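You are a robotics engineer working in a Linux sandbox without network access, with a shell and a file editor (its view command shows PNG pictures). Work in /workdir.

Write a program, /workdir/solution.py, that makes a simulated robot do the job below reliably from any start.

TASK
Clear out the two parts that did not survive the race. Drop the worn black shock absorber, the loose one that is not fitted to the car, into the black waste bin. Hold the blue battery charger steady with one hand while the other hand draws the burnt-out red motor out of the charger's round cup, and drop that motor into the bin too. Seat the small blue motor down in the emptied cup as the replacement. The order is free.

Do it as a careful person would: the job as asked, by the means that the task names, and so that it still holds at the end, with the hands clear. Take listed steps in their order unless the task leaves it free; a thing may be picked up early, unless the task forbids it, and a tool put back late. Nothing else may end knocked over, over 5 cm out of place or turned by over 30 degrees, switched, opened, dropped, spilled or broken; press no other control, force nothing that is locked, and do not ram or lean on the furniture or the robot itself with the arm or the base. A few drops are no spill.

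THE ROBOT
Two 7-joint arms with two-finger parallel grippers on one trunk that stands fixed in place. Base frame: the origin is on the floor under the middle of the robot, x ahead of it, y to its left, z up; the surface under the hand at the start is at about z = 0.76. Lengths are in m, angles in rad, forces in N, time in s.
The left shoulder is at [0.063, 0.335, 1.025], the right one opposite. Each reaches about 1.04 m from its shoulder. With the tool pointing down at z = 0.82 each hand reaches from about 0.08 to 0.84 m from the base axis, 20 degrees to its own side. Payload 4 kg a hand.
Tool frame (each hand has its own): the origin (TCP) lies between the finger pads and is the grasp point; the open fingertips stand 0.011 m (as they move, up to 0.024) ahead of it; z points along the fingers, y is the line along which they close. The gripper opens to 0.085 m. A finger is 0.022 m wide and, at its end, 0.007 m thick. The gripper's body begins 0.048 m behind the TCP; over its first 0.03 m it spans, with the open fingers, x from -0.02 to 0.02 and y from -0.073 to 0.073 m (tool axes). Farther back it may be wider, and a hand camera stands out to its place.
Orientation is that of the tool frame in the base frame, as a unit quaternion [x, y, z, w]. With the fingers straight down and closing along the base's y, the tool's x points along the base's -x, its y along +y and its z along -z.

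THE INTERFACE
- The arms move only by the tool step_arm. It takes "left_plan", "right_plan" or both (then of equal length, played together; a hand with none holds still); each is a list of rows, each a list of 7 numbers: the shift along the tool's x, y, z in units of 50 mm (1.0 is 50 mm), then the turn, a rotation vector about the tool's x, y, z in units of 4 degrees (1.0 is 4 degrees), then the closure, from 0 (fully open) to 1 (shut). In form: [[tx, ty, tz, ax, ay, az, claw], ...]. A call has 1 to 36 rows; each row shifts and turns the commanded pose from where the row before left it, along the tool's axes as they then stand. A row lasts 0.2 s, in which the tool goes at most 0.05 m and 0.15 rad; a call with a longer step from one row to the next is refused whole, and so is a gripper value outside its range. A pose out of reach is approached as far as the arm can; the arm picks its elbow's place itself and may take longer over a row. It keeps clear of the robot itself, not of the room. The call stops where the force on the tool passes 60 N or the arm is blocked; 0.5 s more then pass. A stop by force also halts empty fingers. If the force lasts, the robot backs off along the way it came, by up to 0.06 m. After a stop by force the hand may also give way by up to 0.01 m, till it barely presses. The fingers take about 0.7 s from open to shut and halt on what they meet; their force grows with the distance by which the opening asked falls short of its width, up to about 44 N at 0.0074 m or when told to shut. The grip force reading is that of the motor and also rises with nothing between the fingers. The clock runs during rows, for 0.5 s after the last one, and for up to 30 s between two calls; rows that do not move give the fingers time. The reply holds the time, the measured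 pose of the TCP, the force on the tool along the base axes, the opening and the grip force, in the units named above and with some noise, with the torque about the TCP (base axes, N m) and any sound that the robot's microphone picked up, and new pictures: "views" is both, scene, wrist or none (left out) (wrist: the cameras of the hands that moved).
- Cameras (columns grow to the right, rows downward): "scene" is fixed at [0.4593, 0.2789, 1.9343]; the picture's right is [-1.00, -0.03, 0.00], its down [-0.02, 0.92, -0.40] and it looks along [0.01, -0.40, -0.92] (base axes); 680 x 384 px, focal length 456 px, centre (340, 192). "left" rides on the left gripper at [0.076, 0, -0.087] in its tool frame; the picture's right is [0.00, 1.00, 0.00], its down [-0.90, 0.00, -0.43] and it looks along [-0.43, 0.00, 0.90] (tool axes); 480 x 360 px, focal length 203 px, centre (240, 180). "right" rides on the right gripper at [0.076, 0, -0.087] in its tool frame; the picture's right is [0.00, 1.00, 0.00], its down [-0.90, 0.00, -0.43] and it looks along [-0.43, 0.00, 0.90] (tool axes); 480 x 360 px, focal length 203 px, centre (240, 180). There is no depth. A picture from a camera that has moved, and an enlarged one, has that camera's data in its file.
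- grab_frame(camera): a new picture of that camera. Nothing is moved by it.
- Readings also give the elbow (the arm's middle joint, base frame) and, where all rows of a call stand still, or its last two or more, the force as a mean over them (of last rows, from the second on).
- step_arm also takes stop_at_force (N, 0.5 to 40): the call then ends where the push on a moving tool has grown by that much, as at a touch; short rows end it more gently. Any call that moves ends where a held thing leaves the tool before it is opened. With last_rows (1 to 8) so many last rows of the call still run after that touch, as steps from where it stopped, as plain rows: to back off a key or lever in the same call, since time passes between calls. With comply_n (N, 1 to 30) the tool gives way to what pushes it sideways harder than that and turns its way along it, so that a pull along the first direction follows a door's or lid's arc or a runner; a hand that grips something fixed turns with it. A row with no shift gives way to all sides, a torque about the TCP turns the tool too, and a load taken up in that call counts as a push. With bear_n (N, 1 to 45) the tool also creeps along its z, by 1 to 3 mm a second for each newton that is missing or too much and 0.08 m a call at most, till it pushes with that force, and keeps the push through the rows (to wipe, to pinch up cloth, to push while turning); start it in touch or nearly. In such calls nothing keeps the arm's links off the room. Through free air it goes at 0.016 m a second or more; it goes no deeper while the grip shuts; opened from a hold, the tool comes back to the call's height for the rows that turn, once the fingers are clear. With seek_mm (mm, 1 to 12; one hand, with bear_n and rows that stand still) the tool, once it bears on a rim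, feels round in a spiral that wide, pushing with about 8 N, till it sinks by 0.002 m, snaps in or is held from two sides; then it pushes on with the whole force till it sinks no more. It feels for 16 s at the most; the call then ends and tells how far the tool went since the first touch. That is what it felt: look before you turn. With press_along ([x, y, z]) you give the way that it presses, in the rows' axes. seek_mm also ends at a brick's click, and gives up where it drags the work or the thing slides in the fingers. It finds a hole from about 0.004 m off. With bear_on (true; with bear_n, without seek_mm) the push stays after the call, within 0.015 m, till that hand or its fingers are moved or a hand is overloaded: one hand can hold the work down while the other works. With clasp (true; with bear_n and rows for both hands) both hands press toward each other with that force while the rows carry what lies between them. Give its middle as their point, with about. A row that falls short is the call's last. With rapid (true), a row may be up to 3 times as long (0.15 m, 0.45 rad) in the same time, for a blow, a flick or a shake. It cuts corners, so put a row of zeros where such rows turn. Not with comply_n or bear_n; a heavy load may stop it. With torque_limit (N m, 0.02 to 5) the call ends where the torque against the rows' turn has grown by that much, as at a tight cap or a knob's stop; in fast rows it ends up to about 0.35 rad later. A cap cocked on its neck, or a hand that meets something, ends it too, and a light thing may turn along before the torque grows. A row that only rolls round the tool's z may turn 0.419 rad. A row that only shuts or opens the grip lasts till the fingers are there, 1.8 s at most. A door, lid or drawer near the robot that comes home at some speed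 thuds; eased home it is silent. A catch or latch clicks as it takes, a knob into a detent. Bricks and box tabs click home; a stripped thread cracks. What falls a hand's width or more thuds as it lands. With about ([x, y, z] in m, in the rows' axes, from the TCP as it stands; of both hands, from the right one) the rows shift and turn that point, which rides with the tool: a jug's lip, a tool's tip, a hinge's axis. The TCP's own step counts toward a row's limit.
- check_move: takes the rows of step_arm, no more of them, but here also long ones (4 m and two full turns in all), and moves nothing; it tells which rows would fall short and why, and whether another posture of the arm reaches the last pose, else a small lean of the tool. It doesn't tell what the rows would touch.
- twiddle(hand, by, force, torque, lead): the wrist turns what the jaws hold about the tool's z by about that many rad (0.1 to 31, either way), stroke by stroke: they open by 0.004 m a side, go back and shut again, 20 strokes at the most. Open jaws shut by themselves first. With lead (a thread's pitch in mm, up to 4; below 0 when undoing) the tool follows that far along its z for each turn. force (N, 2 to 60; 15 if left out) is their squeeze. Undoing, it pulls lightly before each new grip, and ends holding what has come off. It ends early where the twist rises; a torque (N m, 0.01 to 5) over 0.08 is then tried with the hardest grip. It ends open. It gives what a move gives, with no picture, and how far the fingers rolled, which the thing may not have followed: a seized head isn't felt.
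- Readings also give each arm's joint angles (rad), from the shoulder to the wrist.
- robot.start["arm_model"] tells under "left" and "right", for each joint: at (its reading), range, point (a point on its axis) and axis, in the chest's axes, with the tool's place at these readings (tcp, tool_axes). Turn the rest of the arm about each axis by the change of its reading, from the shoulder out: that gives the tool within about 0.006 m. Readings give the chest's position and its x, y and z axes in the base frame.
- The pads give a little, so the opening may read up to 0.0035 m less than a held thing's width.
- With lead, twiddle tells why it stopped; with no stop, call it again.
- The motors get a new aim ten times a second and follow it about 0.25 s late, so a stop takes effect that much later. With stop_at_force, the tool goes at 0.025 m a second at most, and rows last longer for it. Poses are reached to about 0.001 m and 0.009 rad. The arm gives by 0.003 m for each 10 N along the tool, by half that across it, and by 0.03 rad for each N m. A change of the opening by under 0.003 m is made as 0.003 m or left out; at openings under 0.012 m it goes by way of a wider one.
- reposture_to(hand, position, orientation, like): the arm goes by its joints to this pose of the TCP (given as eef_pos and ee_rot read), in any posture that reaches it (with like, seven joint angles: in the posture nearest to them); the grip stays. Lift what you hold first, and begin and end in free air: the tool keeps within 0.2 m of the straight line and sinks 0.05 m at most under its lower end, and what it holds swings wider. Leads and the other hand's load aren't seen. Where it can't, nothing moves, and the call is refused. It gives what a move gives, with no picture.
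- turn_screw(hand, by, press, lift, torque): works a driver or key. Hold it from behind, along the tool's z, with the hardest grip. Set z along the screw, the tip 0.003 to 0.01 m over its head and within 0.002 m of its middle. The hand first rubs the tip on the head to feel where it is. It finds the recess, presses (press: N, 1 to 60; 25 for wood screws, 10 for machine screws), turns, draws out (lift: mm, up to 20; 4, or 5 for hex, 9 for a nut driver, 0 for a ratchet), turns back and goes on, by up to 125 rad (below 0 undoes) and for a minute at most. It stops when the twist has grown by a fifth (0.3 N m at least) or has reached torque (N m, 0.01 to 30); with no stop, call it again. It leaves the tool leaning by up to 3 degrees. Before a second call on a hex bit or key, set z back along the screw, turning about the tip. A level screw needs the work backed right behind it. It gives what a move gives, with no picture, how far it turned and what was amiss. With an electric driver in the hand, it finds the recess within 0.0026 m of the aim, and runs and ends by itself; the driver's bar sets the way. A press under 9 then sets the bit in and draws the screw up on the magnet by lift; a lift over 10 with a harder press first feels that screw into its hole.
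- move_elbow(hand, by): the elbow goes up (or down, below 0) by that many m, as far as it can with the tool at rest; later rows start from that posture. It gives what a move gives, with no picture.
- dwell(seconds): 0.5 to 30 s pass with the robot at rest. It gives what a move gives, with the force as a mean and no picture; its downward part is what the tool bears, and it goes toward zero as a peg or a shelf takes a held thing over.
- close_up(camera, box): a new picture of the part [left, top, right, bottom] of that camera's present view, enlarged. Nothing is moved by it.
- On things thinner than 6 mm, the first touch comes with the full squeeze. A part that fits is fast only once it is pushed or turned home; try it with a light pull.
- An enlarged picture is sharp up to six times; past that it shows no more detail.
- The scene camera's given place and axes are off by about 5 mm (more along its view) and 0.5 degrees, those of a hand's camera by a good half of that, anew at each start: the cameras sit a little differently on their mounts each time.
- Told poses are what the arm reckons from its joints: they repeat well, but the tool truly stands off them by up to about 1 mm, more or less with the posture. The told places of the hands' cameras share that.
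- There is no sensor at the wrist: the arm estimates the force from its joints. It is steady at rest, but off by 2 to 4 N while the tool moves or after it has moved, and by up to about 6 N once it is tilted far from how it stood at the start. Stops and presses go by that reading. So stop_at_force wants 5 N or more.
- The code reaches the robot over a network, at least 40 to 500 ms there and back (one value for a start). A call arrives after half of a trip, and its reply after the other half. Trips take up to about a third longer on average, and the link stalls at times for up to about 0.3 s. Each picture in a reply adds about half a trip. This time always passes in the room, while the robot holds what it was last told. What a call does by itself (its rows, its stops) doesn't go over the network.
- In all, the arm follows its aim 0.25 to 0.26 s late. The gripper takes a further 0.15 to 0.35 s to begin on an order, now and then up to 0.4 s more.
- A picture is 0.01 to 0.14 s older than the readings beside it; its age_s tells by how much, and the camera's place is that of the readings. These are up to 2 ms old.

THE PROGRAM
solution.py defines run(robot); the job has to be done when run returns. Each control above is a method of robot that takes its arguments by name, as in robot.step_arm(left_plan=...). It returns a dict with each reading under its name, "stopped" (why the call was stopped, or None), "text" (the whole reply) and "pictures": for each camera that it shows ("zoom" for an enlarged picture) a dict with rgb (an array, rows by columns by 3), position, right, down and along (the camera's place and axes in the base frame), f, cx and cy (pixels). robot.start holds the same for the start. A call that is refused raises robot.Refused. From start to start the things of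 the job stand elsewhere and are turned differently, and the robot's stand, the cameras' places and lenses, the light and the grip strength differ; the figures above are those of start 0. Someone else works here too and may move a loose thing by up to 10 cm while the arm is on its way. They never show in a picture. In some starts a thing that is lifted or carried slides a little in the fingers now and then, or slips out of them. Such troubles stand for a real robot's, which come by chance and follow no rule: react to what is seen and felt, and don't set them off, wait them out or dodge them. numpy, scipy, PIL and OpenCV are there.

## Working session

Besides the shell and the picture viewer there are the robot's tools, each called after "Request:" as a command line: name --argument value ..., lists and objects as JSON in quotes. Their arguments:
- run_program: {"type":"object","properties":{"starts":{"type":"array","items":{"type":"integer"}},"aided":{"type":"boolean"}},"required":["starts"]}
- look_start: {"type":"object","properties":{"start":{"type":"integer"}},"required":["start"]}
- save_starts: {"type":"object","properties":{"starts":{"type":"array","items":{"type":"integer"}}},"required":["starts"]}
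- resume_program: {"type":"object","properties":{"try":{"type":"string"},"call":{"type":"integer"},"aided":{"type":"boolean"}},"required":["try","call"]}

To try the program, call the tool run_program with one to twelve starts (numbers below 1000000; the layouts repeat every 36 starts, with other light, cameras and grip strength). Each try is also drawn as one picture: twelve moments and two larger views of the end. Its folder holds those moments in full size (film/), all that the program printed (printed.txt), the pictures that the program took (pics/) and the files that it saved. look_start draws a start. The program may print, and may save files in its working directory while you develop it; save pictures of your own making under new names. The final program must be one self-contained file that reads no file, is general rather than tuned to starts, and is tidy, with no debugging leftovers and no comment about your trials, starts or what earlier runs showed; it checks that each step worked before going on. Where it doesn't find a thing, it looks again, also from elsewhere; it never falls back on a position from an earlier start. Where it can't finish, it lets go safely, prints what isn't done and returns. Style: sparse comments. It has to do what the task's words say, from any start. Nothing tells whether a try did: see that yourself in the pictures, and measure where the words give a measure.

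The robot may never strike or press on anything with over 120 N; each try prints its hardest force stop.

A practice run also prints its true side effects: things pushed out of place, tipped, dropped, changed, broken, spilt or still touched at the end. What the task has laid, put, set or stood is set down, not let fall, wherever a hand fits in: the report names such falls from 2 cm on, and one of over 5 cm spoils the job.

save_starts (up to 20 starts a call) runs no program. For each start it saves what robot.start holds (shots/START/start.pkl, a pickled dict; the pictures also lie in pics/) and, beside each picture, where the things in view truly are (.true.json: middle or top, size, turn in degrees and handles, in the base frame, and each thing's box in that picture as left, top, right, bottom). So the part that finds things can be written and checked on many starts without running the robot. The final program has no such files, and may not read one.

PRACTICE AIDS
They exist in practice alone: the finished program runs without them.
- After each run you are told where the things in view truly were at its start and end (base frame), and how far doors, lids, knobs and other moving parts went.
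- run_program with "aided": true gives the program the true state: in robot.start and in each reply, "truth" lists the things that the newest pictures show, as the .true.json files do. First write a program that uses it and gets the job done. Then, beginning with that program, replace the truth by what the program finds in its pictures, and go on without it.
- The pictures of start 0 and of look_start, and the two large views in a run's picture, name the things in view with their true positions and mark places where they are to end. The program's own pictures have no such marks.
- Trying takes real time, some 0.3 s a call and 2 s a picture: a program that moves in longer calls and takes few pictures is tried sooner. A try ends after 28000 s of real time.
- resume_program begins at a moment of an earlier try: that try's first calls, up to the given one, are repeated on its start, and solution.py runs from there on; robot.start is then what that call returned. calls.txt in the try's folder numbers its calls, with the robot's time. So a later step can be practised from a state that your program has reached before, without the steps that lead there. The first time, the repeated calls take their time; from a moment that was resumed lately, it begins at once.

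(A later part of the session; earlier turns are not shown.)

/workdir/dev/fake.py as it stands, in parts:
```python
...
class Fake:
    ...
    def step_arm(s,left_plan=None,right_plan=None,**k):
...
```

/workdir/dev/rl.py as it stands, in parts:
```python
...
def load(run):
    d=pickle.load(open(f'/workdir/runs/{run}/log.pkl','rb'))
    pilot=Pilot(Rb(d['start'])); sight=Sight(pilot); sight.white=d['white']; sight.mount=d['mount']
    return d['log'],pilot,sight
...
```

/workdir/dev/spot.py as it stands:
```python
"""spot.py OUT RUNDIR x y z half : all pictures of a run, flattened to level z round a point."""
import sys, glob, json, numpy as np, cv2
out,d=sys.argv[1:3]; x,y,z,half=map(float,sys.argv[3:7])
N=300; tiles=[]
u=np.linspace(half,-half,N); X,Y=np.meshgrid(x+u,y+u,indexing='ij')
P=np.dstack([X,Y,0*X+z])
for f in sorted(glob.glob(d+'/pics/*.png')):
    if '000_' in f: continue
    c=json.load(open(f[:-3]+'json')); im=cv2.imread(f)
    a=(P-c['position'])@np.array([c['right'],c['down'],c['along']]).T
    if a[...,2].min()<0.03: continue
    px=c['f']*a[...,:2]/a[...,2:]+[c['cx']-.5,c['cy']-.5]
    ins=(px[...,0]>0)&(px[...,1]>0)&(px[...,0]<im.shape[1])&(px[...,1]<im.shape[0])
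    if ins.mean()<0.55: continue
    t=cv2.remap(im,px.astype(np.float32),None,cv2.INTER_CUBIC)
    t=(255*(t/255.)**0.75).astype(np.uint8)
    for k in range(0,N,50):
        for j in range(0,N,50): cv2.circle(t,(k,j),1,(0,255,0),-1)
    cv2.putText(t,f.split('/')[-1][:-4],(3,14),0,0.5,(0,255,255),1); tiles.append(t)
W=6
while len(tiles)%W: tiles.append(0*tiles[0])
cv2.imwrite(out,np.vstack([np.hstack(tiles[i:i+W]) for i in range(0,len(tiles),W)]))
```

View /workdir/v/cal.png

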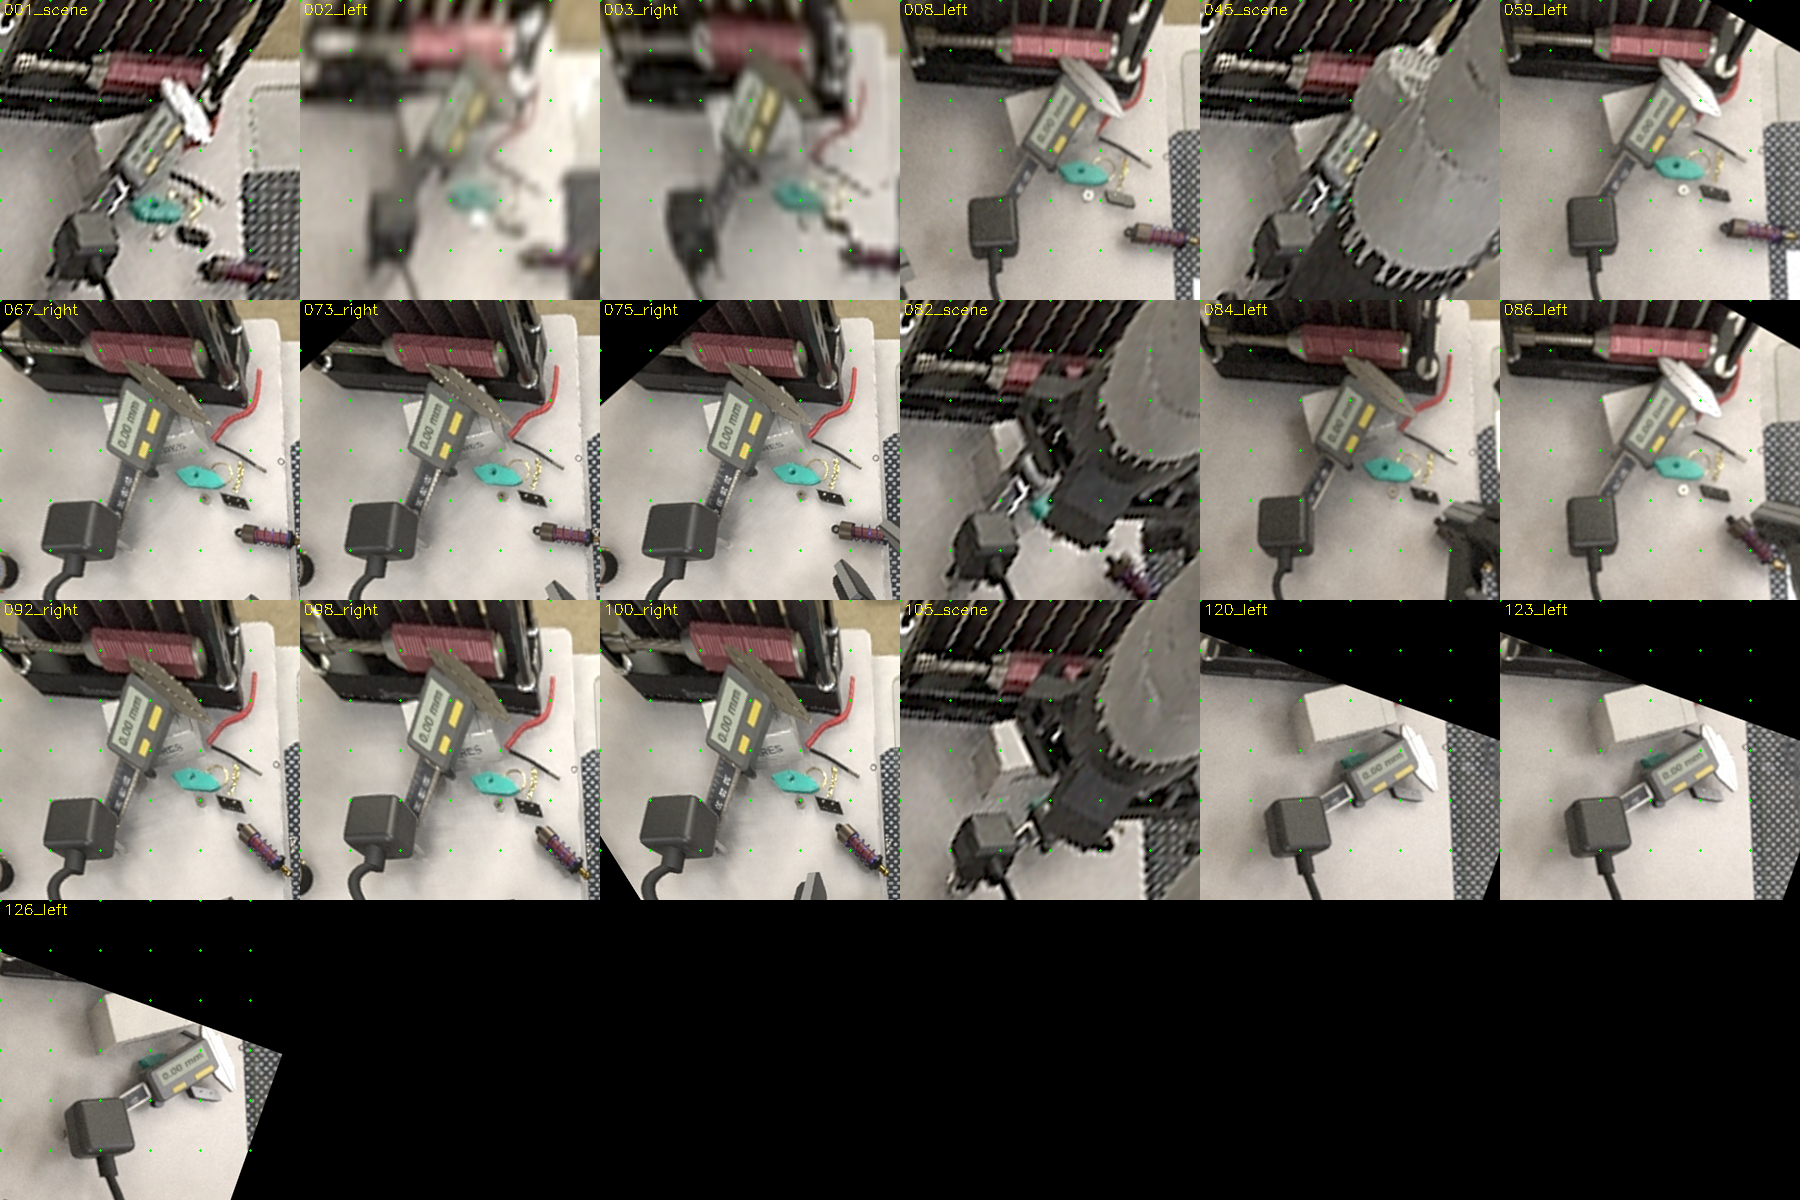

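```bash
cd /workdir; sed -n 120,190p solution.py; cat runs/037_start233195/pics/{073,075,098,100}_right.json; echo; cat runs/030_start131/dbg.txt | head -60; cat dev/q19.py
```

```text
    return nearest


def board_of(bench):
    return bench[0], bench[1] @ turn(UP, BOARD_YAW)


def bench_solids(pose):
    board = np.add(BOARD, [-0.002, 0.002, -0.002, 0.002])
    solids = [box(pose, *TABLE, TABLE_Z), box(board_of(pose), *board, BOARD_Z), box(board_of(pose), *PLATE, PLATE_Z)]
    solids += [box(pose, *fixture) for fixture in FIXTURES + CALIPER]
    solids.append(post(placed(pose, LAMP_RING[:2]), LAMP_RING[2], LAMP_RING[4], LAMP_RING[3]))
    for a, b in itertools.pairwise(np.array(LAMP_ARM)):
        solids += [post(placed(pose, p[:2]), 0.03, p[2] + 0.03, p[2] - 0.03) for p in np.linspace(a, b, 6)[1:]]
    return solids


def bin_solids(pose):
    return [post(pose[0], BIN_RADIUS + 0.004, BIN_TOP, 0.88), post(pose[0], 0.112, 0.88, 0.82), post(pose[0], 0.104, 0.82)]


def bin_wall_solids(pose):
    return [post(pose[0], -0.117, BIN_TOP + 0.005, 0.97), post(pose[0], -0.112, 0.97, 0.9), post(pose[0], -0.106, 0.9)]


def charger_solids(pose):
    return [box(pose, *DECK, DECK_Z), *(box(pose, *wall, TRAY_RIM_Z) for wall in TRAY_WALLS),
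            post(placed(pose, CUP), 0.024, CUP_RIM_Z), post(placed(pose, DIAL), 0.014, 0.82),
            post(placed(pose, KEY), 0.012, 0.81)]


def motor_solids(pose):
    base, axis = pose[0], pose[1][:, 2]
    if axis[2] > 0.95:
        return [post(base, MOTOR_RADIUS, base[2] + MOTOR_CAN), post(base, 0.005, base[2] + MOTOR_SHAFT)]
    level, run = upright(*base, np.arctan2(axis[1], axis[0])), np.hypot(*axis[:2])
    top = base[2] + MOTOR_RADIUS * run + max(0, axis[2]) * MOTOR_CAN
    return [box(level, 0, MOTOR_CAN * run, -MOTOR_RADIUS, MOTOR_RADIUS, top - 0.008),
            box(level, 0, MOTOR_CAN * run, -0.012, 0.012, top)]


def shock_solids(pose):
    return [post(pose[0] + pose[1][:, 2] * along, radius, pose[0][2] + radius) for along, radius in
            ((-0.027, 0.003), (-0.016, 0.008), (-0.008, 0.007), (0, 0.007), (0.008, 0.007), (0.014, 0.007), (0.027, 0.003))]


SOLIDS = {"bench": bench_solids, "bin": bin_solids, "charger": charger_solids,
          "red": motor_solids, "blue": motor_solids, "shock": shock_solids}


def tip_reach(width):
    """How far the fingertips stand ahead of the TCP at this opening."""
    return np.sqrt(0.0575 ** 2 - (0.037 - (OPEN - width) / 2) ** 2) - 0.033


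def hand_balls(width):
    """The hand as balls (x, y, z, radius, wanted clearance) in the tool frame."""
    half, tip, swing = width / 2, tip_reach(width), 0.8 * (1 - width / OPEN)
    knuckle = np.array([0.0306 + 0.0315 * np.cos(swing), -0.092 + 0.0315 * np.sin(swing)])
    joint = np.array([half + 0.024, tip - 0.052])
    finger = [(x, half + 0.004, tip - back, 0.004, 0.0) for x in (-0.007, 0.007) for back in (0.004, 0.014)]
    finger += [(x, half + 0.007, tip - 0.028, 0.008, 0.002) for x in (-0.005, 0.005)]
    finger += [(0, half + 0.011, tip - 0.046, 0.014, 0.003), (0, 0.02, -0.072, 0.025, 0.004)]
    finger += [(0, *p, 0.011, 0.004) for p in (joint, (joint + knuckle) / 2, knuckle)]
    balls = finger + [(x, -y, z, r, c) for x, y, z, r, c in finger]
    balls += [(0, 0, z, 0.042, 0.008) for z in (-0.127, -0.165, -0.2, -0.235, -0.27)]
    balls += [(-0.04, 0, -0.102, 0.025, 0.006), (0.081, 0, -0.101, 0.022, 0.006)]
    balls += [(0.064, y, -0.156, 0.021, 0.008) for y in (-0.03, 0, 0.03)]
    return np.array(balls)


{"position": [0.841, -0.1543, 0.9772], "right": [0.6671, -0.745, -0.0029], "down": [-0.7209, -0.6445, -0.2547], "along": [0.1879, 0.1719, -0.967], "f": 202.8, "cx": 240.0, "cy": 180.0, "age_s": 0.041}{"position": [0.8572, -0.1393, 0.95], "right": [0.6673, -0.7447, -0.0036], "down": [-0.7209, -0.6447, -0.2543], "along": [0.1871, 0.1722, -0.9671], "f": 202.8, "cx": 240.0, "cy": 180.0, "age_s": 0.014}{"position": [0.7837, -0.1344, 0.9614], "right": [0.106, -0.9943, -0.0015], "down": [-0.9055, -0.0959, -0.4136], "along": [0.4111, 0.0452, -0.9105], "f": 202.8, "cx": 240.0, "cy": 180.0, "age_s": 0.044}{"position": [0.8101, -0.1313, 0.9389], "right": [0.1064, -0.9943, -0.0012], "down": [-0.9052, -0.0963, -0.4139], "along": [0.4115, 0.0451, -0.9103], "f": 202.8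, "cx": 240.0, "cy": 180.0, "age_s": 0.014}
orient  t=0
 -> bench [0.944 0.028 0.760] 0 [0.370 -0.290 0.760] yaw0 err[1.0 -9.0] true yaw20 tilt0 [0.605 0.037 0.800] yaw-106 err[5.0 1.0] true yaw-107 tilt0
search blue t=0
 look_down_on [0.894 -0.022 0.793] t=0
  -> left
 NOT SEEN blue pic4
 lumps 2 [0.880 0.000 0.795] [0.888 0.000 0.795] cords 60
 look_down_on [0.944 0.128 0.793] t=13
  -> left
 = blue pic6 [0.858 0.106 0.800] ax[0.00 0.00 1.00] err[1.2 -0.1 0.0] true yaw171 tilt0
 lumps 15 [0.872 -0.008 0.795] [0.972 0.196 0.795] cords 66
= red pic6 [0.569 -0.010 0.829] ax[0.00 0.00 1.00] err[5.9 0.0 0.0] true yaw-107 tilt0
discard red t=16
 draw_red  t=16
  close_in charger t=16
   come_to l [0.663 0.097 0.827] az164 t5v w22 m6.1 t=16
   = charger pic8 [0.599 0.036 0.800] yaw-107 err[-1.5 0.3] true yaw-107 tilt0
   come_to l [0.658 0.095 0.827] az163 t5v w22 m6.1 t=26
  pinch l [0.658 0.095 0.827] az163 t5v w22 m6.1 t=29
   -> width 0.0040
  close_in red t=37
   come_to r [0.563 -0.013 0.851] az110 t20 w60 m1.4 t=37
   = red pic12 [0.563 -0.011 0.827] ax[0.00 0.00 1.00] err[0.5 -0.6 -2.0] true yaw-107 tilt0
   come_to r [0.565 -0.014 0.849] az110 t20 w60 m1.6 t=43
  pinch r [0.565 -0.014 0.849] az110 t20 w60 m1.6 t=46
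   -> width 0.0352
 throw_away  t=58
  carry  t=58
   -> [0.370 -0.290 1.100] tilt 0
  = bin pic16 [0.369 -0.282 0.760] yaw0 err[0.0 -1.0] true yaw20 tilt0
  lower_into_bin  t=64
   -> [0.369 -0.302 0.850]
discard shock t=75
 search shock t=75
  look_down_on [0.892 -0.024 0.793] t=75
   -> left
  = shock pic18 [0.885 -0.127 0.781] ax[-0.14 -0.99 0.00] err[0.9 1.5 0.0] true yaw-90 tilt0
  lumps 16 [0.872 -0.004 0.795] [0.996 0.196 0.795] cords 56
 pick_up shock t=80
  close_in shock t=80
   come_to r [0.875 -0.132 0.800] az42 t45 w46 m-2.1 t=80
   = shock pic20 [0.884 -0.128 0.781] ax[-0.15 -0.99 -0.00] err[-0.3 0.5 0.0] true yaw-90 tilt0
   lumps 17 [0.872 -0.008 0.795] [0.996 0.196 0.795] cords 46
   come_to r [0.874 -0.133 0.800] az41 t45 w46 m-1.8 t=90
  pinch r [0.874 -0.133 0.800] az41 t45 w46 m-1.8 t=93
   -> width 0.0160
 throw_away  t=102
  carry  t=102
   -> [0.369 -0.282 1.100] tilt 0
  = bin pic24 [0.369 -0.281 0.760] yaw0 err[0.0 0.0] true yaw20 tilt0
  lower_into_bin  t=110
   -> [0.369 -0.281 0.970]
  # step_arm 113.9 ['heard: thud']
seat_blue  t=118
 pick_up blue t=118
  close_in blue t=118
   come_to l [0.854 0.107 0.822] az-20 t25 w60 m2.4 t=118
   = blue pic26 [0.858 0.106 0.800] ax[0.00 0.00 1.00] err[1.1 0.4 0.0] true yaw171 tilt0
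   lumps 14 [0.872 -0.012 0.795] [0.960 0.196 0.795] cords 75
   come_to l [0.854 0.108 0.822] az-20 t25 w60 m2.5 t=132
import sys,pickle,numpy as np
run=sys.argv[1]; names=sys.argv[2:]
d=pickle.load(open(f'/workdir/runs/{run}/log.pkl','rb'))
last={}
for l in d['log']:
    for t in l['truth'] or []:
        if 'centre' in t and any(n in t['name'] for n in names):
            key=t['name']; v=(tuple(np.round(t['centre'],3)),round(t.get('yaw',0)),round(t.get('tilt',0)))
            if v not in last.setdefault(key,set()):
                last[key].add(v); print(l['n'],round(l['state']['t']),l['cam'],key,*[np.round(x,3).tolist() if isinstance(x,tuple) else x for x in v], t.get('size'))
```

```bash
cd /workdir/runs; python /workdir/dev/spot.py /workdir/v/cal2.png 030_start131 0.94 -0.04 0.8 0.11; ls 030_start131/pics/*.png | xargs -n1 basename | tr '\n' ' '
```

```text
000_left.png 000_right.png 000_scene.png 001_scene.png 002_left.png 003_right.png 008_left.png 010_left.png 011_zoom.png 016_left.png 017_zoom.png 020_left.png 022_left.png 031_right.png 032_zoom.png 034_right.png 037_right.png 044_scene.png 047_right.png 057_left.png 058_zoom.png 065_right.png 066_zoom.png 069_right.png 071_right.png 076_scene.png 079_right.png 090_left.png 091_zoom.png 094_left.png 096_left.png 102_left.png 103_zoom.png 104_zoom.png 110_left.png 111_zoom.png 112_zoom.png 
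```

View /workdir/v/cal2.png

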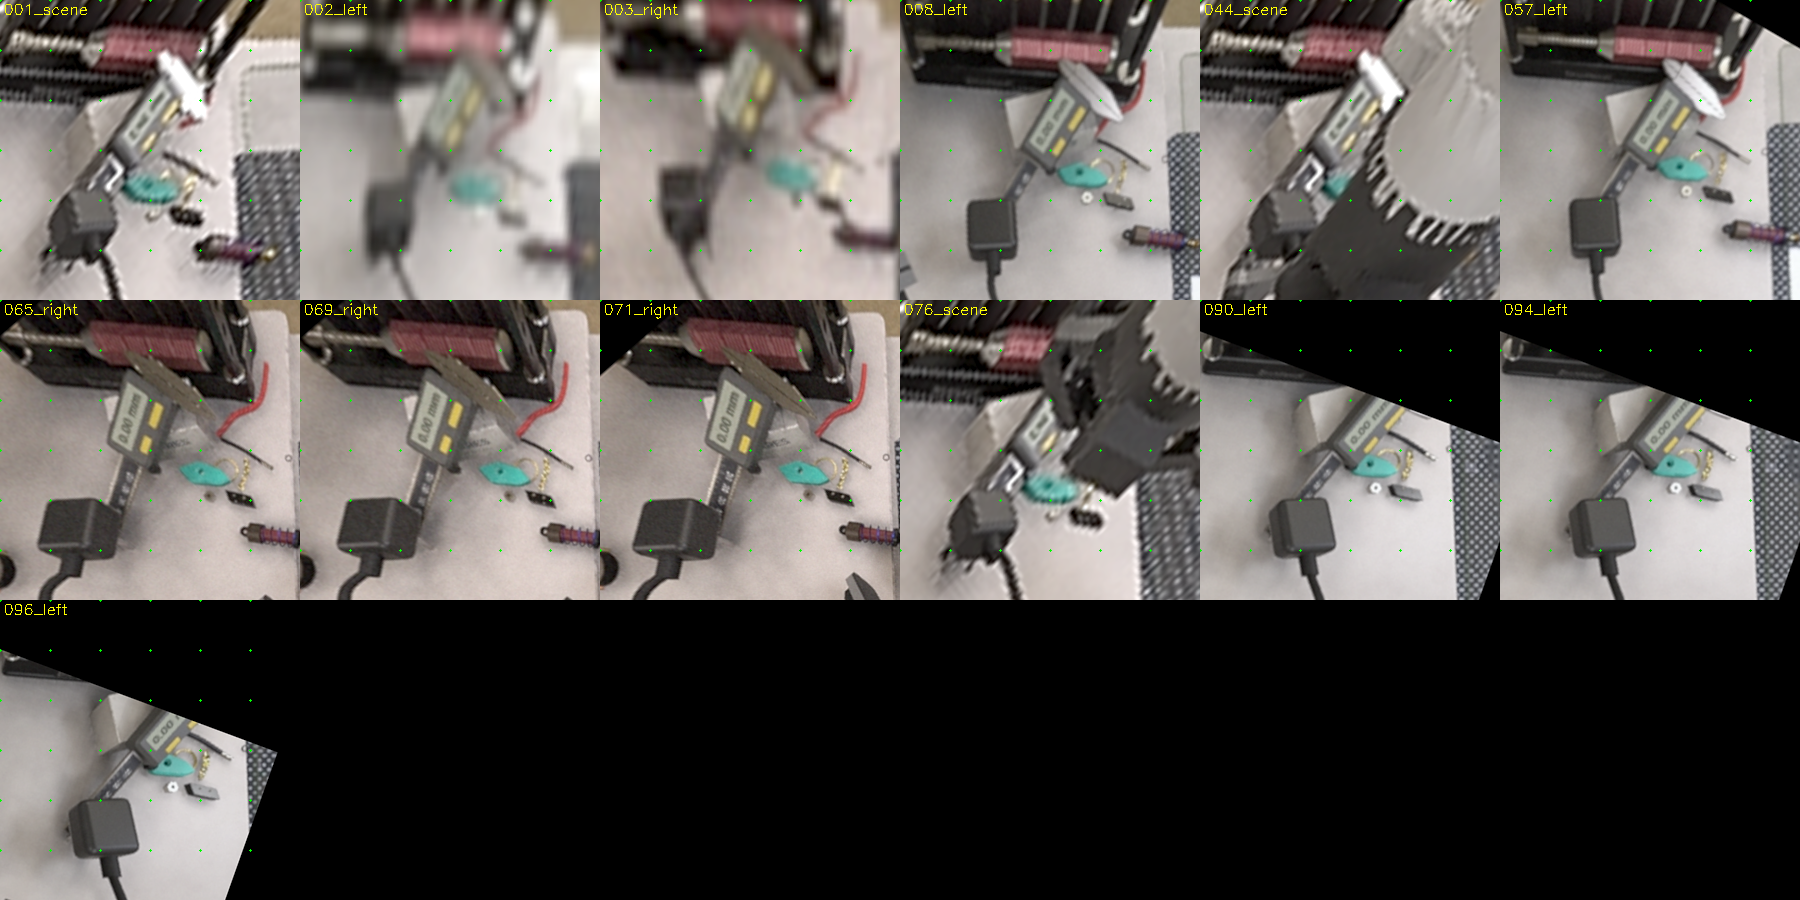

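```bash
cd /workdir/runs; cat 032_start131/solution.py | tail -30; cat 032_start131/printed.txt | head -40; cat 032_start131/calls.txt | tr '\n' ';'; echo; cat 031_start131/solution.py | tail -20; cat 031_start131/printed.txt | head; python ../dev/q19.py 030_start131 caliper plug; python ../dev/q19.py 034_start167 caliper plug; python ../dev/q19.py 020_start23 caliper plug; python ../dev/q19.py 017_start23 caliper plug
```

```text
import cv2, numpy as np
def run(robot):
    ims = []
    for k in range(14):
        robot.dwell(seconds=30)
        p = robot.grab_frame(camera="scene")["pictures"]["scene"]
        xs, ys = np.meshgrid(np.linspace(0.06, -0.16, 200), np.linspace(1.02, 0.80, 200))
        c = (np.stack([ys, xs, 0 * xs + 0.78], -1) - p["position"]) @ np.array([p["right"], p["down"], p["along"]]).T
        ims.append(cv2.remap(np.ascontiguousarray(p["rgb"]), *[(m + p["f"] * c[..., i] / c[..., 2]).astype(np.float32) for i, m in enumerate((p["cx"], p["cy"]))], cv2.INTER_CUBIC))
    cv2.imwrite("wait.png", np.vstack([np.hstack(ims[:7]), np.hstack(ims[7:])])[..., ::-1])
1 30.6 s dwell;2 30.8 s grab_frame;3 61.5 s dwell;4 61.7 s grab_frame;5 92.5 s dwell;6 92.7 s grab_frame;7 123.4 s dwell;8 123.6 s grab_frame;9 154.3 s dwell;10 154.5 s grab_frame;11 185.3 s dwell;12 185.4 s grab_frame;13 216.2 s dwell;14 216.4 s grab_frame;15 247.2 s dwell;16 247.3 s grab_frame;17 278.1 s dwell;18 278.3 s grab_frame;19 309.0 s dwell;20 309.2 s grab_frame;21 340.0 s dwell;22 340.1 s grab_frame;23 370.9 s dwell;24 371.1 s grab_frame;25 401.8 s dwell;26 402.0 s grab_frame;27 432.8 s dwell;28 432.9 s grab_frame;
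def run(robot):
    for k in range(14):
        robot.dwell(seconds=30)
        r = robot.grab_frame(camera="scene")
        print(r["t"], [(t["centre"], t["yaw"], t["tilt"]) for t in r["truth"] if t["name"] in ("digital caliper", "wire connector")])
        import cv2
        cv2.imwrite(f"w{k:02d}.png", r["pictures"]["scene"]["rgb"][..., ::-1])
Traceback (most recent call last):
  File "solution.py", line 5, in run
    print(r["t"], [(t["centre"], t["yaw"], t["tilt"]) for t in r["truth"] if t["name"] in ("digital caliper", "wire connector")])
          ~^^^^^
KeyError: 't'
4 13 left charger plug [0.88, 0.004, 0.794] -87 12 [0.036, 0.04, 0.043]
4 13 left digital caliper [0.931, -0.036, 0.797] -93 25 [0.1, 0.126, 0.013]
22 95 right servo plug [0.942, -0.262, 0.766] -90 0 [0.016, 0.013, 0.003]
29 152 left charger plug [0.879, 0.005, 0.794] -86 13 [0.036, 0.04, 0.043]
29 152 left digital caliper [0.883, -0.064, 0.78] -145 0 [0.1, 0.126, 0.013]
4 13 left charger plug [0.88, 0.004, 0.794] -87 12 [0.036, 0.04, 0.043]
4 13 left digital caliper [0.931, -0.036, 0.797] -93 25 [0.1, 0.126, 0.013]
29 159 left charger plug [0.879, 0.005, 0.794] -86 13 [0.036, 0.04, 0.043]
29 159 left digital caliper [0.885, -0.063, 0.781] -141 12 [0.1, 0.126, 0.013]
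4 14 left charger plug [0.88, 0.004, 0.794] -87 12 [0.036, 0.04, 0.043]
4 14 left digital caliper [0.931, -0.036, 0.797] -93 25 [0.1, 0.126, 0.013]
12 38 right servo plug [0.942, -0.262, 0.766] -90 0 [0.016, 0.013, 0.003]
35 182 left charger plug [0.879, 0.005, 0.794] -86 12 [0.036, 0.04, 0.043]
35 182 left digital caliper [0.878, -0.063, 0.78] -157 0 [0.1, 0.126, 0.013]
4 13 left charger plug [0.88, 0.004, 0.794] -87 12 [0.036, 0.04, 0.043]
4 13 left digital caliper [0.931, -0.036, 0.797] -93 25 [0.1, 0.126, 0.013]
13 42 scene digital caliper [0.932, -0.037, 0.796] -96 26 [0.1, 0.126, 0.013]
13 42 scene charger plug [0.887, -0.007, 0.794] -91 7 [0.036, 0.04, 0.043]
29 164 left charger plug [0.886, -0.007, 0.794] -91 7 [0.036, 0.04, 0.043]
32 191 left charger plug [0.884, -0.007, 0.795] -90 2 [0.036, 0.04, 0.043]
```

View /workdir/runs/032_start131/wait.png

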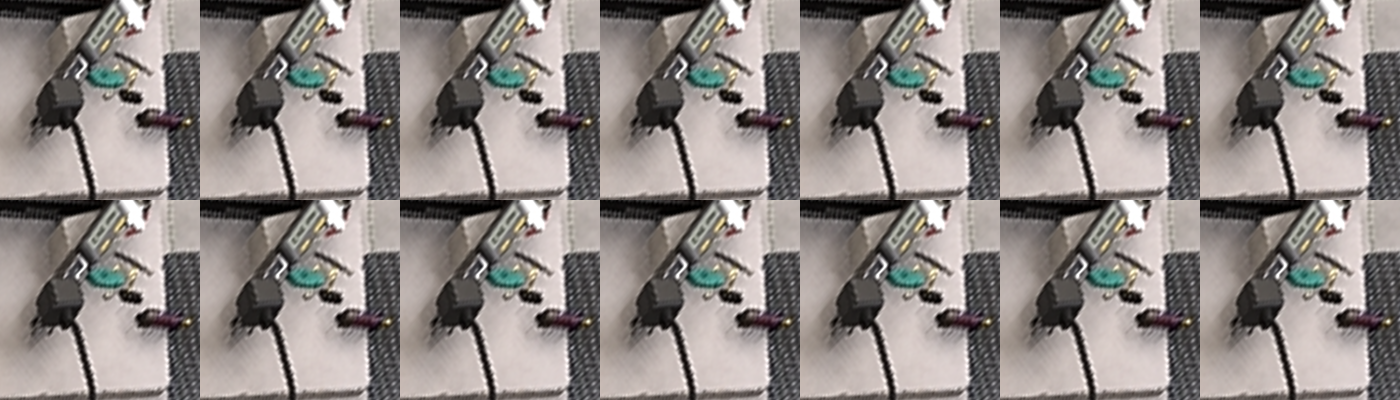

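```bash
cd /workdir/runs; for r in 034_start167 020_start23 017_start23; do python /workdir/dev/spot.py /workdir/v/cal_$r.png $r 0.94 -0.04 0.8 0.11; grep -n "pinch\|discard\|seat_blue\|#" $r/dbg.txt | tr '\n' ';'; echo; done; python - <<'E'
import cv2,numpy as np
ims=[cv2.imread(f'/workdir/v/cal_{r}.png') for r in ('034_start167','020_start23','017_start23')]
im=np.vstack([np.vstack([i,np.full((10,i.shape[1],3),255,np.uint8)]) for i in ims]); cv2.imwrite('/workdir/v/cal3.png',cv2.resize(im,None,fx=0.66,fy=0.66,interpolation=cv2.INTER_AREA))
E
```

```text
10:discard red t=13;16:  pinch l [0.658 0.094 0.827] az163 t5v w22 m6.1 t=27;22:  pinch r [0.565 -0.013 0.849] az110 t20 w60 m1.6 t=45;30:discard shock t=77;41:  pinch l [0.876 -0.118 0.799] az-53 t50 w46 m-2.2 t=95;50:seat_blue  t=126;57:  pinch l [0.854 0.107 0.822] az-20 t25 w60 m2.5 t=146;66:  # step_arm 164.7 ["stopped in row 8 (left hand): the force on the tool changed by as much as was asked; the commanded pose now lies on the row's line, as far along as the tool got"];
14:discard shock t=17;25:  pinch r [0.873 -0.133 0.800] az41 t45 w46 m-1.8 t=35;33:  # step_arm 57.8 ['heard: thud'];34:discard red t=63;40:  pinch l [0.658 0.094 0.827] az163 t5v w22 m6.2 t=76;46:  pinch r [0.560 -0.012 0.849] az40 t20 w60 m1.6 t=96;54:seat_blue  t=127;61:  pinch l [0.854 0.106 0.822] az-10 t25 w60 m2.5 t=146;64:seat_blue  t=150;71:  pinch l [0.927 0.099 0.821] az-20 t35 w60 m1.9 t=167;80:  # step_arm 187.0 ["stopped in row 3 (left hand): the force on the tool changed by as much as was asked; the commanded pose now lies on the row's line, as far along as the tool got"];81:  # step_arm 195.4 ['the left tool went since the first touch: [0.0008, 0.0028, -0.0083]', 'stopped in row 4 (left hand): it sank and bears again, or is held from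 two sides; the commanded pose is now the measured one'];
11:discard shock t=16;21:  pinch l [0.878 -0.110 0.798] az-58 t55 w36 m-1.8 t=33;30:  # step_arm 59.7 ['heard: thud'];31:discard red t=65;37:  pinch l [0.658 0.094 0.827] az163 t5v w22 m6.1 t=80;43:  pinch r [0.564 -0.014 0.849] az110 t20 w60 m1.6 t=99;51:seat_blue  t=131;57:  pinch l [0.854 0.106 0.822] az-10 t25 w60 m2.4 t=150;66:  # step_arm 168.9 ["stopped in row 3 (left hand): the force on the tool changed by as much as was asked; the commanded pose now lies on the row's line, as far along as the tool got"];67:  # step_arm 187.3 ['the left tool went since the first touch: [-0.0084, 0.0002, 0.0001]'];
```

View /workdir/v/cal3.png

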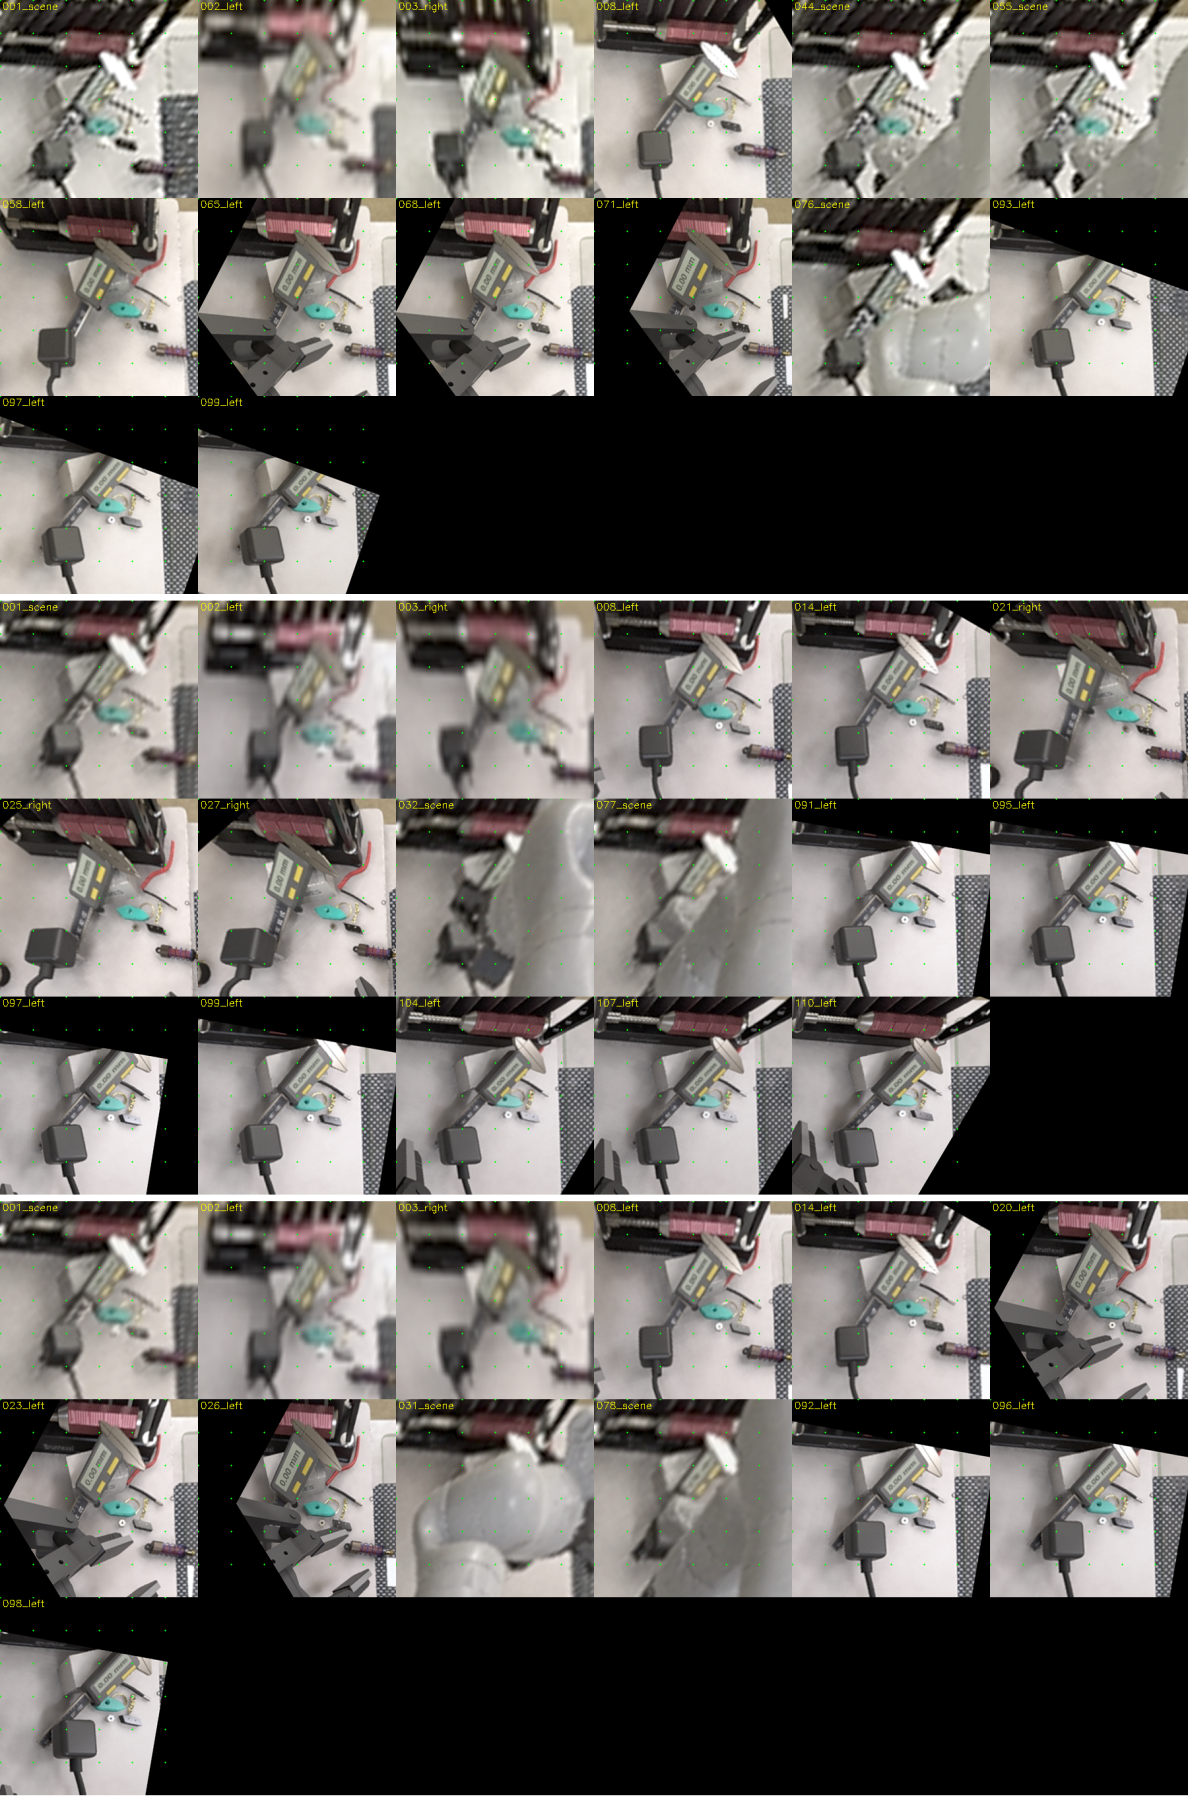

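```bash
cd /workdir; sed -n 50,66p runs/030_start131/calls.txt; sed -n 327,422p solution.py; cp solution.py dev/final_036.py; python - <<'E'
import pickle
d=pickle.load(open('/workdir/runs/030_start131/log.pkl','rb'))
l=[l for l in d['log'] if l['n']==21][0]
print([t for t in l['truth'] if 'calip' in t['name'] or 'board' in t['name']], [t['name'] for t in l['truth']])
print(l['state'].keys())
E
```

```text
50 88.9 s reposture_to
51 89.8 s step_arm
52 90.0 s grab_frame
53 90.3 s close_up
54 92.7 s step_arm
55 92.8 s grab_frame
56 95.0 s step_arm
57 95.2 s grab_frame
58 97.6 s step_arm
59 99.6 s step_arm
60 101.7 s step_arm
61 101.8 s grab_frame
62 109.7 s step_arm
63 109.9 s grab_frame
64 112.5 s step_arm
65 113.9 s step_arm
66 115.0 s step_arm
class Pilot:
    """Moves the arms clear of the room and of each other."""

    def __init__(self, robot):
        self.robot, self.state = robot, robot.start
        chest, axes = np.array(self.state["chest position"]), np.array(self.state["chest axes"])
        self.arms = {h: Arm(robot.start["arm_model"][h], chest, axes) for h in HANDS}
        self.aim = {h: self.pose(h) for h in HANDS}
        self.claw = dict.fromkeys(HANDS, 0.0)
        self.load = {h: np.empty((0, 5)) for h in HANDS}
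        self.busy = None
        self.trunk = [post(self.arms[h].points[0], 0.045, 1.0) for h in HANDS]
        self.trunk += [post(chest[:2] - [0.08, 0], 0.05, 1.9), post(chest[:2] - [0.03, 0], 0.13, 1.9, 1.58)]
        self.random = np.random.default_rng(0)

    def pose(self, hand):
        return np.array(self.state[hand + "_eef_pos"]), Rotation.from_quat(self.state[hand + "_ee_rot"]).as_matrix()

    def joints(self, hand):
        return np.array(self.state[hand + "_joint angles"])

    def width(self, hand):
        return float(np.clip(self.state[hand + "_width"], 0, OPEN))

    def force(self, hand):
        return np.array(self.state[hand + "_force"])

    def balls(self, hand):
        return np.vstack([hand_balls(self.width(hand)), self.load[hand]])

    def body(self, hand, q=None):
        return self.arms[hand].body(self.joints(hand) if q is None else q, self.balls(hand))

    def clearance(self, hand, q, solids, balls=None, both=None):
        """Room to spare in each posture. The other arm counts when it is busy, or as told."""
        flat = np.reshape(q, (-1, 7))
        centres, radii, wanted = self.arms[hand].body(flat, self.balls(hand) if balls is None else balls)
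        spare = (distance_to(solids, centres) - radii - wanted).min(1)
        spare = np.minimum(spare, (distance_to(self.trunk, centres[:, 8:]) - radii[8:]).min(1) - 0.02)
        if self.busy == other(hand) if both is None else both:
            mate, mate_radii, _ = self.body(other(hand))
            spare = np.minimum(spare, gap_between(centres, radii, mate[0], mate_radii) - 0.012)
        return spare.reshape(np.shape(q)[:-1])

    def call(self, tool, **arguments):
        try:
            reply = getattr(self.robot, tool)(**arguments)
        except self.robot.Refused as refusal:
            raise NoWay(f"{tool} was refused: {refusal}") from None
        if "left_eef_pos" in reply:
            self.state = reply
        return reply

    def rows(self, hand, positions, rotations, **options):
        """Steps through the poses, a row each. Returns why it stopped early, if it did."""
        for first in range(0, len(positions), 36):
            (p, r), plan = self.aim[hand], []
            for p1, r1 in zip(positions[first:first + 36], rotations[first:first + 36]):
                twist = np.degrees(Rotation.from_matrix(r.T @ r1).as_rotvec()) / 4
                plan.append([float(v) for v in (*(r.T @ (p1 - p) / 0.05), *twist, self.claw[hand])])
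                p, r = p1, r1
            stopped = self.call("step_arm", **{hand + "_plan": plan}, views="none", **options)["stopped"]
            adrift = np.linalg.norm(self.pose(hand)[0] - p) > 0.003 and np.linalg.norm(self.force(hand)) < 8
            short = "short" in self.state["text"]
            self.aim[hand] = self.pose(hand) if stopped or short or adrift or "bear_n" in options else (p, r)
            if stopped:
                return stopped
        return None

    def glide(self, hand, stations, pace=0.03, **options):
        """Straight moves through (position, rotation) stations, eased at their ends."""
        positions, rotations = [], []
        for (p0, r0), (p1, r1) in itertools.pairwise([self.aim[hand], *stations]):
            length = max(np.linalg.norm(p1 - p0) / pace, Rotation.from_matrix(r0.T @ r1).magnitude() / 0.11)
            count = int(1.3 * length) + 1
            shares = np.arange(1, count + 1) / count
            p, r = between(p0, r0, p1, r1, shares - 0.3 * np.sin(2 * np.pi * shares) / (2 * np.pi))
            positions += list(p[0])
            rotations += list(r[0])
        return self.rows(hand, positions, rotations, **options)

    def shift(self, hand, by, pace=0.03, **options):
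        return self.glide(hand, [(self.aim[hand][0] + by, self.aim[hand][1])], pace, **options)

    def stay(self, hand, count=1, **options):
        return self.rows(hand, [self.aim[hand][0]] * count, [self.aim[hand][1]] * count, **options)

    def grip(self, hand, width):
        self.claw[hand] = float(1 - width / OPEN)
        self.stay(hand)
        return self.width(hand)

    def bear(self, hand, force, count=4, **options):
        down = [float(v) for v in self.aim[hand][1].T @ -UP]
        return self.stay(hand, count, bear_n=force, press_along=down, **options)

[] ['shock absorber', 'waste bin', 'battery charger', 'electric motor', 'small retaining clip', 'servo lead', 'wire connector', 'o-ring', 'wheel hex spacer', 'front right car wheel', 'tinned wire offcut', 'charger plug', 'model car chassis', 'motor shaft', 'battery charger cord', 'key ring']
dict_keys(['stopped', 't', 'left_eef_pos', 'left_ee_rot', 'left_force', 'left_ft_torque', 'left_width', 'left_finger_force', 'left_joint angles', 'left_elbow', 'right_eef_pos', 'right_ee_rot', 'right_force', 'right_ft_torque', 'right_width', 'right_finger_force', 'right_joint angles', 'right_elbow', "right joints allow a turn about the tool's z of", 'chest position', 'chest axes'])
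```

```bash
cd /workdir; cat > solution.py <<'E'
import cv2, numpy as np
from scipy.spatial.transform import Rotation
def run(robot):
    ims = []
    def shot(tag):
        r = robot.grab_frame(camera="right")
        p = r["pictures"]["right"]
        u = np.linspace(0.09, -0.09, 360)
        X, Y = np.meshgrid(0.94 + u, -0.04 + u, indexing="ij")
        c = (np.dstack([X, Y, 0 * X + 0.81]) - p["position"]) @ np.array([p["right"], p["down"], p["along"]]).T
        im = cv2.remap(np.ascontiguousarray(p["rgb"]), *[(m + p["f"] * c[..., i] / c[..., 2]).astype(np.float32) for i, m in enumerate((p["cx"], p["cy"]))], cv2.INTER_CUBIC)
        if ims:
            g = lambda a: cv2.cvtColor(a, cv2.COLOR_RGB2GRAY)
            t = g(ims[0])[90:170, 120:200]
            m = cv2.matchTemplate(cv2.resize(g(im), None, fx=4, fy=4), cv2.resize(t, None, fx=4, fy=4), cv2.TM_CCOEFF_NORMED)
            _, v, _, at = cv2.minMaxLoc(m)
            print(tag, "shift mm", (np.array(at) / 4 - [120, 90]) * 0.5, round(v, 2))
        cv2.putText(im, tag, (3, 350), 0, 0.6, (255, 255, 0), 2)
        ims.append(im)
    R = Rotation.from_quat(robot.start["right_ee_rot"]).as_matrix()
    claw = 1 - 0.046 / 0.085
    shot("at grip")
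    robot.dwell(seconds=20); shot("20 s open")
    r = robot.step_arm(right_plan=[[0] * 6 + [1]], views="none"); print(r["t"], r["right_force"], r["right_width"]); shot("shut")
    for k in range(4):
        r = robot.dwell(seconds=2); print(r["t"], r["right_force"]); shot(f"shut +{2*k+2}")
    up = list(R.T @ [0, 0, 0.008] / 0.05)
    r = robot.step_arm(right_plan=[up + [0, 0, 0, 1]], views="none"); shot("lifted")
    for k in range(4):
        robot.dwell(seconds=5); shot(f"lifted +{5*k+5}")
    cv2.imwrite("exp.png", np.vstack([np.hstack(ims[i:i + 4]) for i in range(0, 12, 4)])[..., ::-1])
E
```

```text
(no output)
```

Request:
resume_program --try "030_start131" --call 58

```text
start 131: the program ran to its end; ended at 158 s after 23 calls; force stops 0; side effects: spare shock is still touched; picture: runs/038_start131/film.png
truly, at the start (base frame, m): shock absorber middle [0.884, -0.128, 0.781], turned -90.0 degrees; waste bin middle [0.369, -0.281, 0.895], turned 20.0 degrees; battery charger middle [0.6, 0.036, 0.79], turned -107.0 degrees; electric motor middle [0.563, -0.01, 0.829], turned -107.0 degrees; electric motor middle [0.857, 0.106, 0.8], turned 171.0 degrees; charger motor cup top [0.563, -0.01, 0.802], turned -107.0 degrees
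truly, at the end (base frame, m): shock absorber middle [0.884, -0.124, 0.789], turned -131.0 degrees; waste bin middle [0.369, -0.281, 0.895], turned 20.0 degrees; battery charger middle [0.6, 0.036, 0.79], turned -107.0 degrees; electric motor middle [0.399, -0.32, 0.782], turned -122.0 degrees; electric motor middle [0.857, 0.106, 0.8], turned 171.0 degrees; charger motor cup top [0.563, -0.01, 0.802], turned -107.0 degrees; wire connector middle [0.916, -0.096, 0.776], turned -90.0 degrees; wheel hex spacer middle [0.918, -0.071, 0.776], turned -90.0 degrees; o-ring middle [0.951, -0.135, 0.774], turned -90.0 degrees; tinned wire offcut middle [0.954, -0.101, 0.775], turned -90.0 degrees; key ring middle [0.938, -0.074, 0.777], turned -90.0 degrees; servo lead middle [0.865, -0.24, 0.769]; digital caliper middle [0.931, -0.036, 0.797], turned -93.0 degrees; silicone wire offcut middle [0.995, -0.101, 0.775]; small sealed box middle [0.969, -0.039, 0.786], turned -90.0 degrees; charger plug middle [0.88, 0.004, 0.794], turned -87.0 degrees
truly, parts that move: lower washers drawer slides from 0 (shut) to 125 (open) mm: 0 at the start, 0 to 0 on the way, 0 at the end; upper washers drawer slides from 0 (shut) to 125 (open) mm: 0 at the start, 0 to 0 on the way, 0 at the end; upper bearings drawer slides from 0 (shut) to 125 (open) mm: 0 at the start, 0 to 0 on the way, 0 at the end; lower bearings drawer slides from 0 (shut) to 125 (open) mm: 0 at the start, 0 to 0 on the way, 0 at the end; charger mode dial turns from 0 (shut) to 120 (open) degrees: 0 at the start, 0 to 0 on the way, 0 at the end; charger start key slides from 0 (shut) to 2 (open) mm: -0 at the start, -0 to -0 on the way, -0 at the end; front right car wheel turns from 0 (shut) to 360 (open) degrees: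 -0 at the start, -0 to -0 on the way, -0 at the end; front suspension arm turns from 0 (shut) to 6 (open) degrees: -0 at the start, -0 to -0 on the way, -0 at the end
20 s open shift mm [0.    0.125] 0.99
120.4 [0.0, 3.3, 1.7] 0.0156
shut shift mm [0. 0.] 0.99
123.3 [0.0, 3.4, 1.6]
shut +2 shift mm [0.    0.125] 0.99
126.3 [0.0, 3.2, 1.6]
shut +4 shift mm [0.    0.125] 0.99
129.3 [0.0, 3.2, 1.7]
shut +6 shift mm [0.    0.125] 0.99
132.3 [0.0, 3.3, 1.6]
shut +8 shift mm [0.    0.125] 0.99
lifted shift mm [0.5   0.625] 0.94
lifted +5 shift mm [0.5   0.625] 0.94
lifted +10 shift mm [0.5   0.625] 0.94
lifted +15 shift mm [0.5   0.625] 0.94
lifted +20 shift mm [0.5   0.625] 0.94
```

```bash
cd /workdir; cat > solution.py <<'E'
import cv2, numpy as np
def run(robot):
    ims = []
    for k in range(16):
        for s in (1, -1):
            r = robot.step_arm(right_plan=[[0, 0, -0.05 * s, 0, 0, 0.2 * s, 0]] * 30, views="none")
        g = robot.grab_frame(camera="scene")
        p = g["pictures"]["scene"]
        print(r["t"], [(t["centre"], t["yaw"], t["tilt"]) for t in g.get("truth", []) if t["name"] == "digital caliper"])
        xs, ys = np.meshgrid(np.linspace(0.06, -0.16, 200), np.linspace(1.02, 0.80, 200))
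        c = (np.stack([ys, xs, 0 * xs + 0.78], -1) - p["position"]) @ np.array([p["right"], p["down"], p["along"]]).T
        im = cv2.remap(np.ascontiguousarray(p["rgb"]), *[(m + p["f"] * c[..., i] / c[..., 2]).astype(np.float32) for i, m in enumerate((p["cx"], p["cy"]))], cv2.INTER_CUBIC)
        cv2.putText(im, "%.0f s" % r["t"], (3, 192), 0, 0.6, (255, 255, 0), 2)
        ims.append(im)
    cv2.imwrite("wait.png", np.vstack([np.hstack(ims[:8]), np.hstack(ims[8:])])[..., ::-1])
E
```

```text
(no output)
```

Request:
resume_program --try "030_start131" --call 1

```text
start 131: the program ran to its end; ended at 217 s after 48 calls; force stops 0; side effects: none; picture: runs/039_start131/film.png
truly, at the start (base frame, m): shock absorber middle [0.884, -0.128, 0.781], turned -90.0 degrees; waste bin middle [0.369, -0.281, 0.895], turned 20.0 degrees; battery charger middle [0.6, 0.036, 0.79], turned -107.0 degrees; electric motor middle [0.563, -0.01, 0.829], turned -107.0 degrees; electric motor middle [0.857, 0.106, 0.8], turned 171.0 degrees; charger motor cup top [0.563, -0.01, 0.802], turned -107.0 degrees
truly, at the end (base frame, m): shock absorber middle [0.884, -0.128, 0.781], turned -90.0 degrees; waste bin middle [0.369, -0.281, 0.895], turned 20.0 degrees; battery charger middle [0.6, 0.036, 0.79], turned -107.0 degrees; electric motor middle [0.563, -0.01, 0.829], turned -107.0 degrees; electric motor middle [0.857, 0.106, 0.8], turned 171.0 degrees; charger motor cup top [0.563, -0.01, 0.802], turned -107.0 degrees
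12.5 []
26.1 []
39.8 []
53.4 []
67.0 []
80.6 []
94.2 []
107.8 []
121.5 []
135.2 []
148.8 []
162.4 []
176.0 []
189.6 []
203.2 []
216.8 []
```

```bash
cd /workdir; cp dev/final_036.py solution.py; ls -d runs/039*
```

```text
runs/039_start131
```

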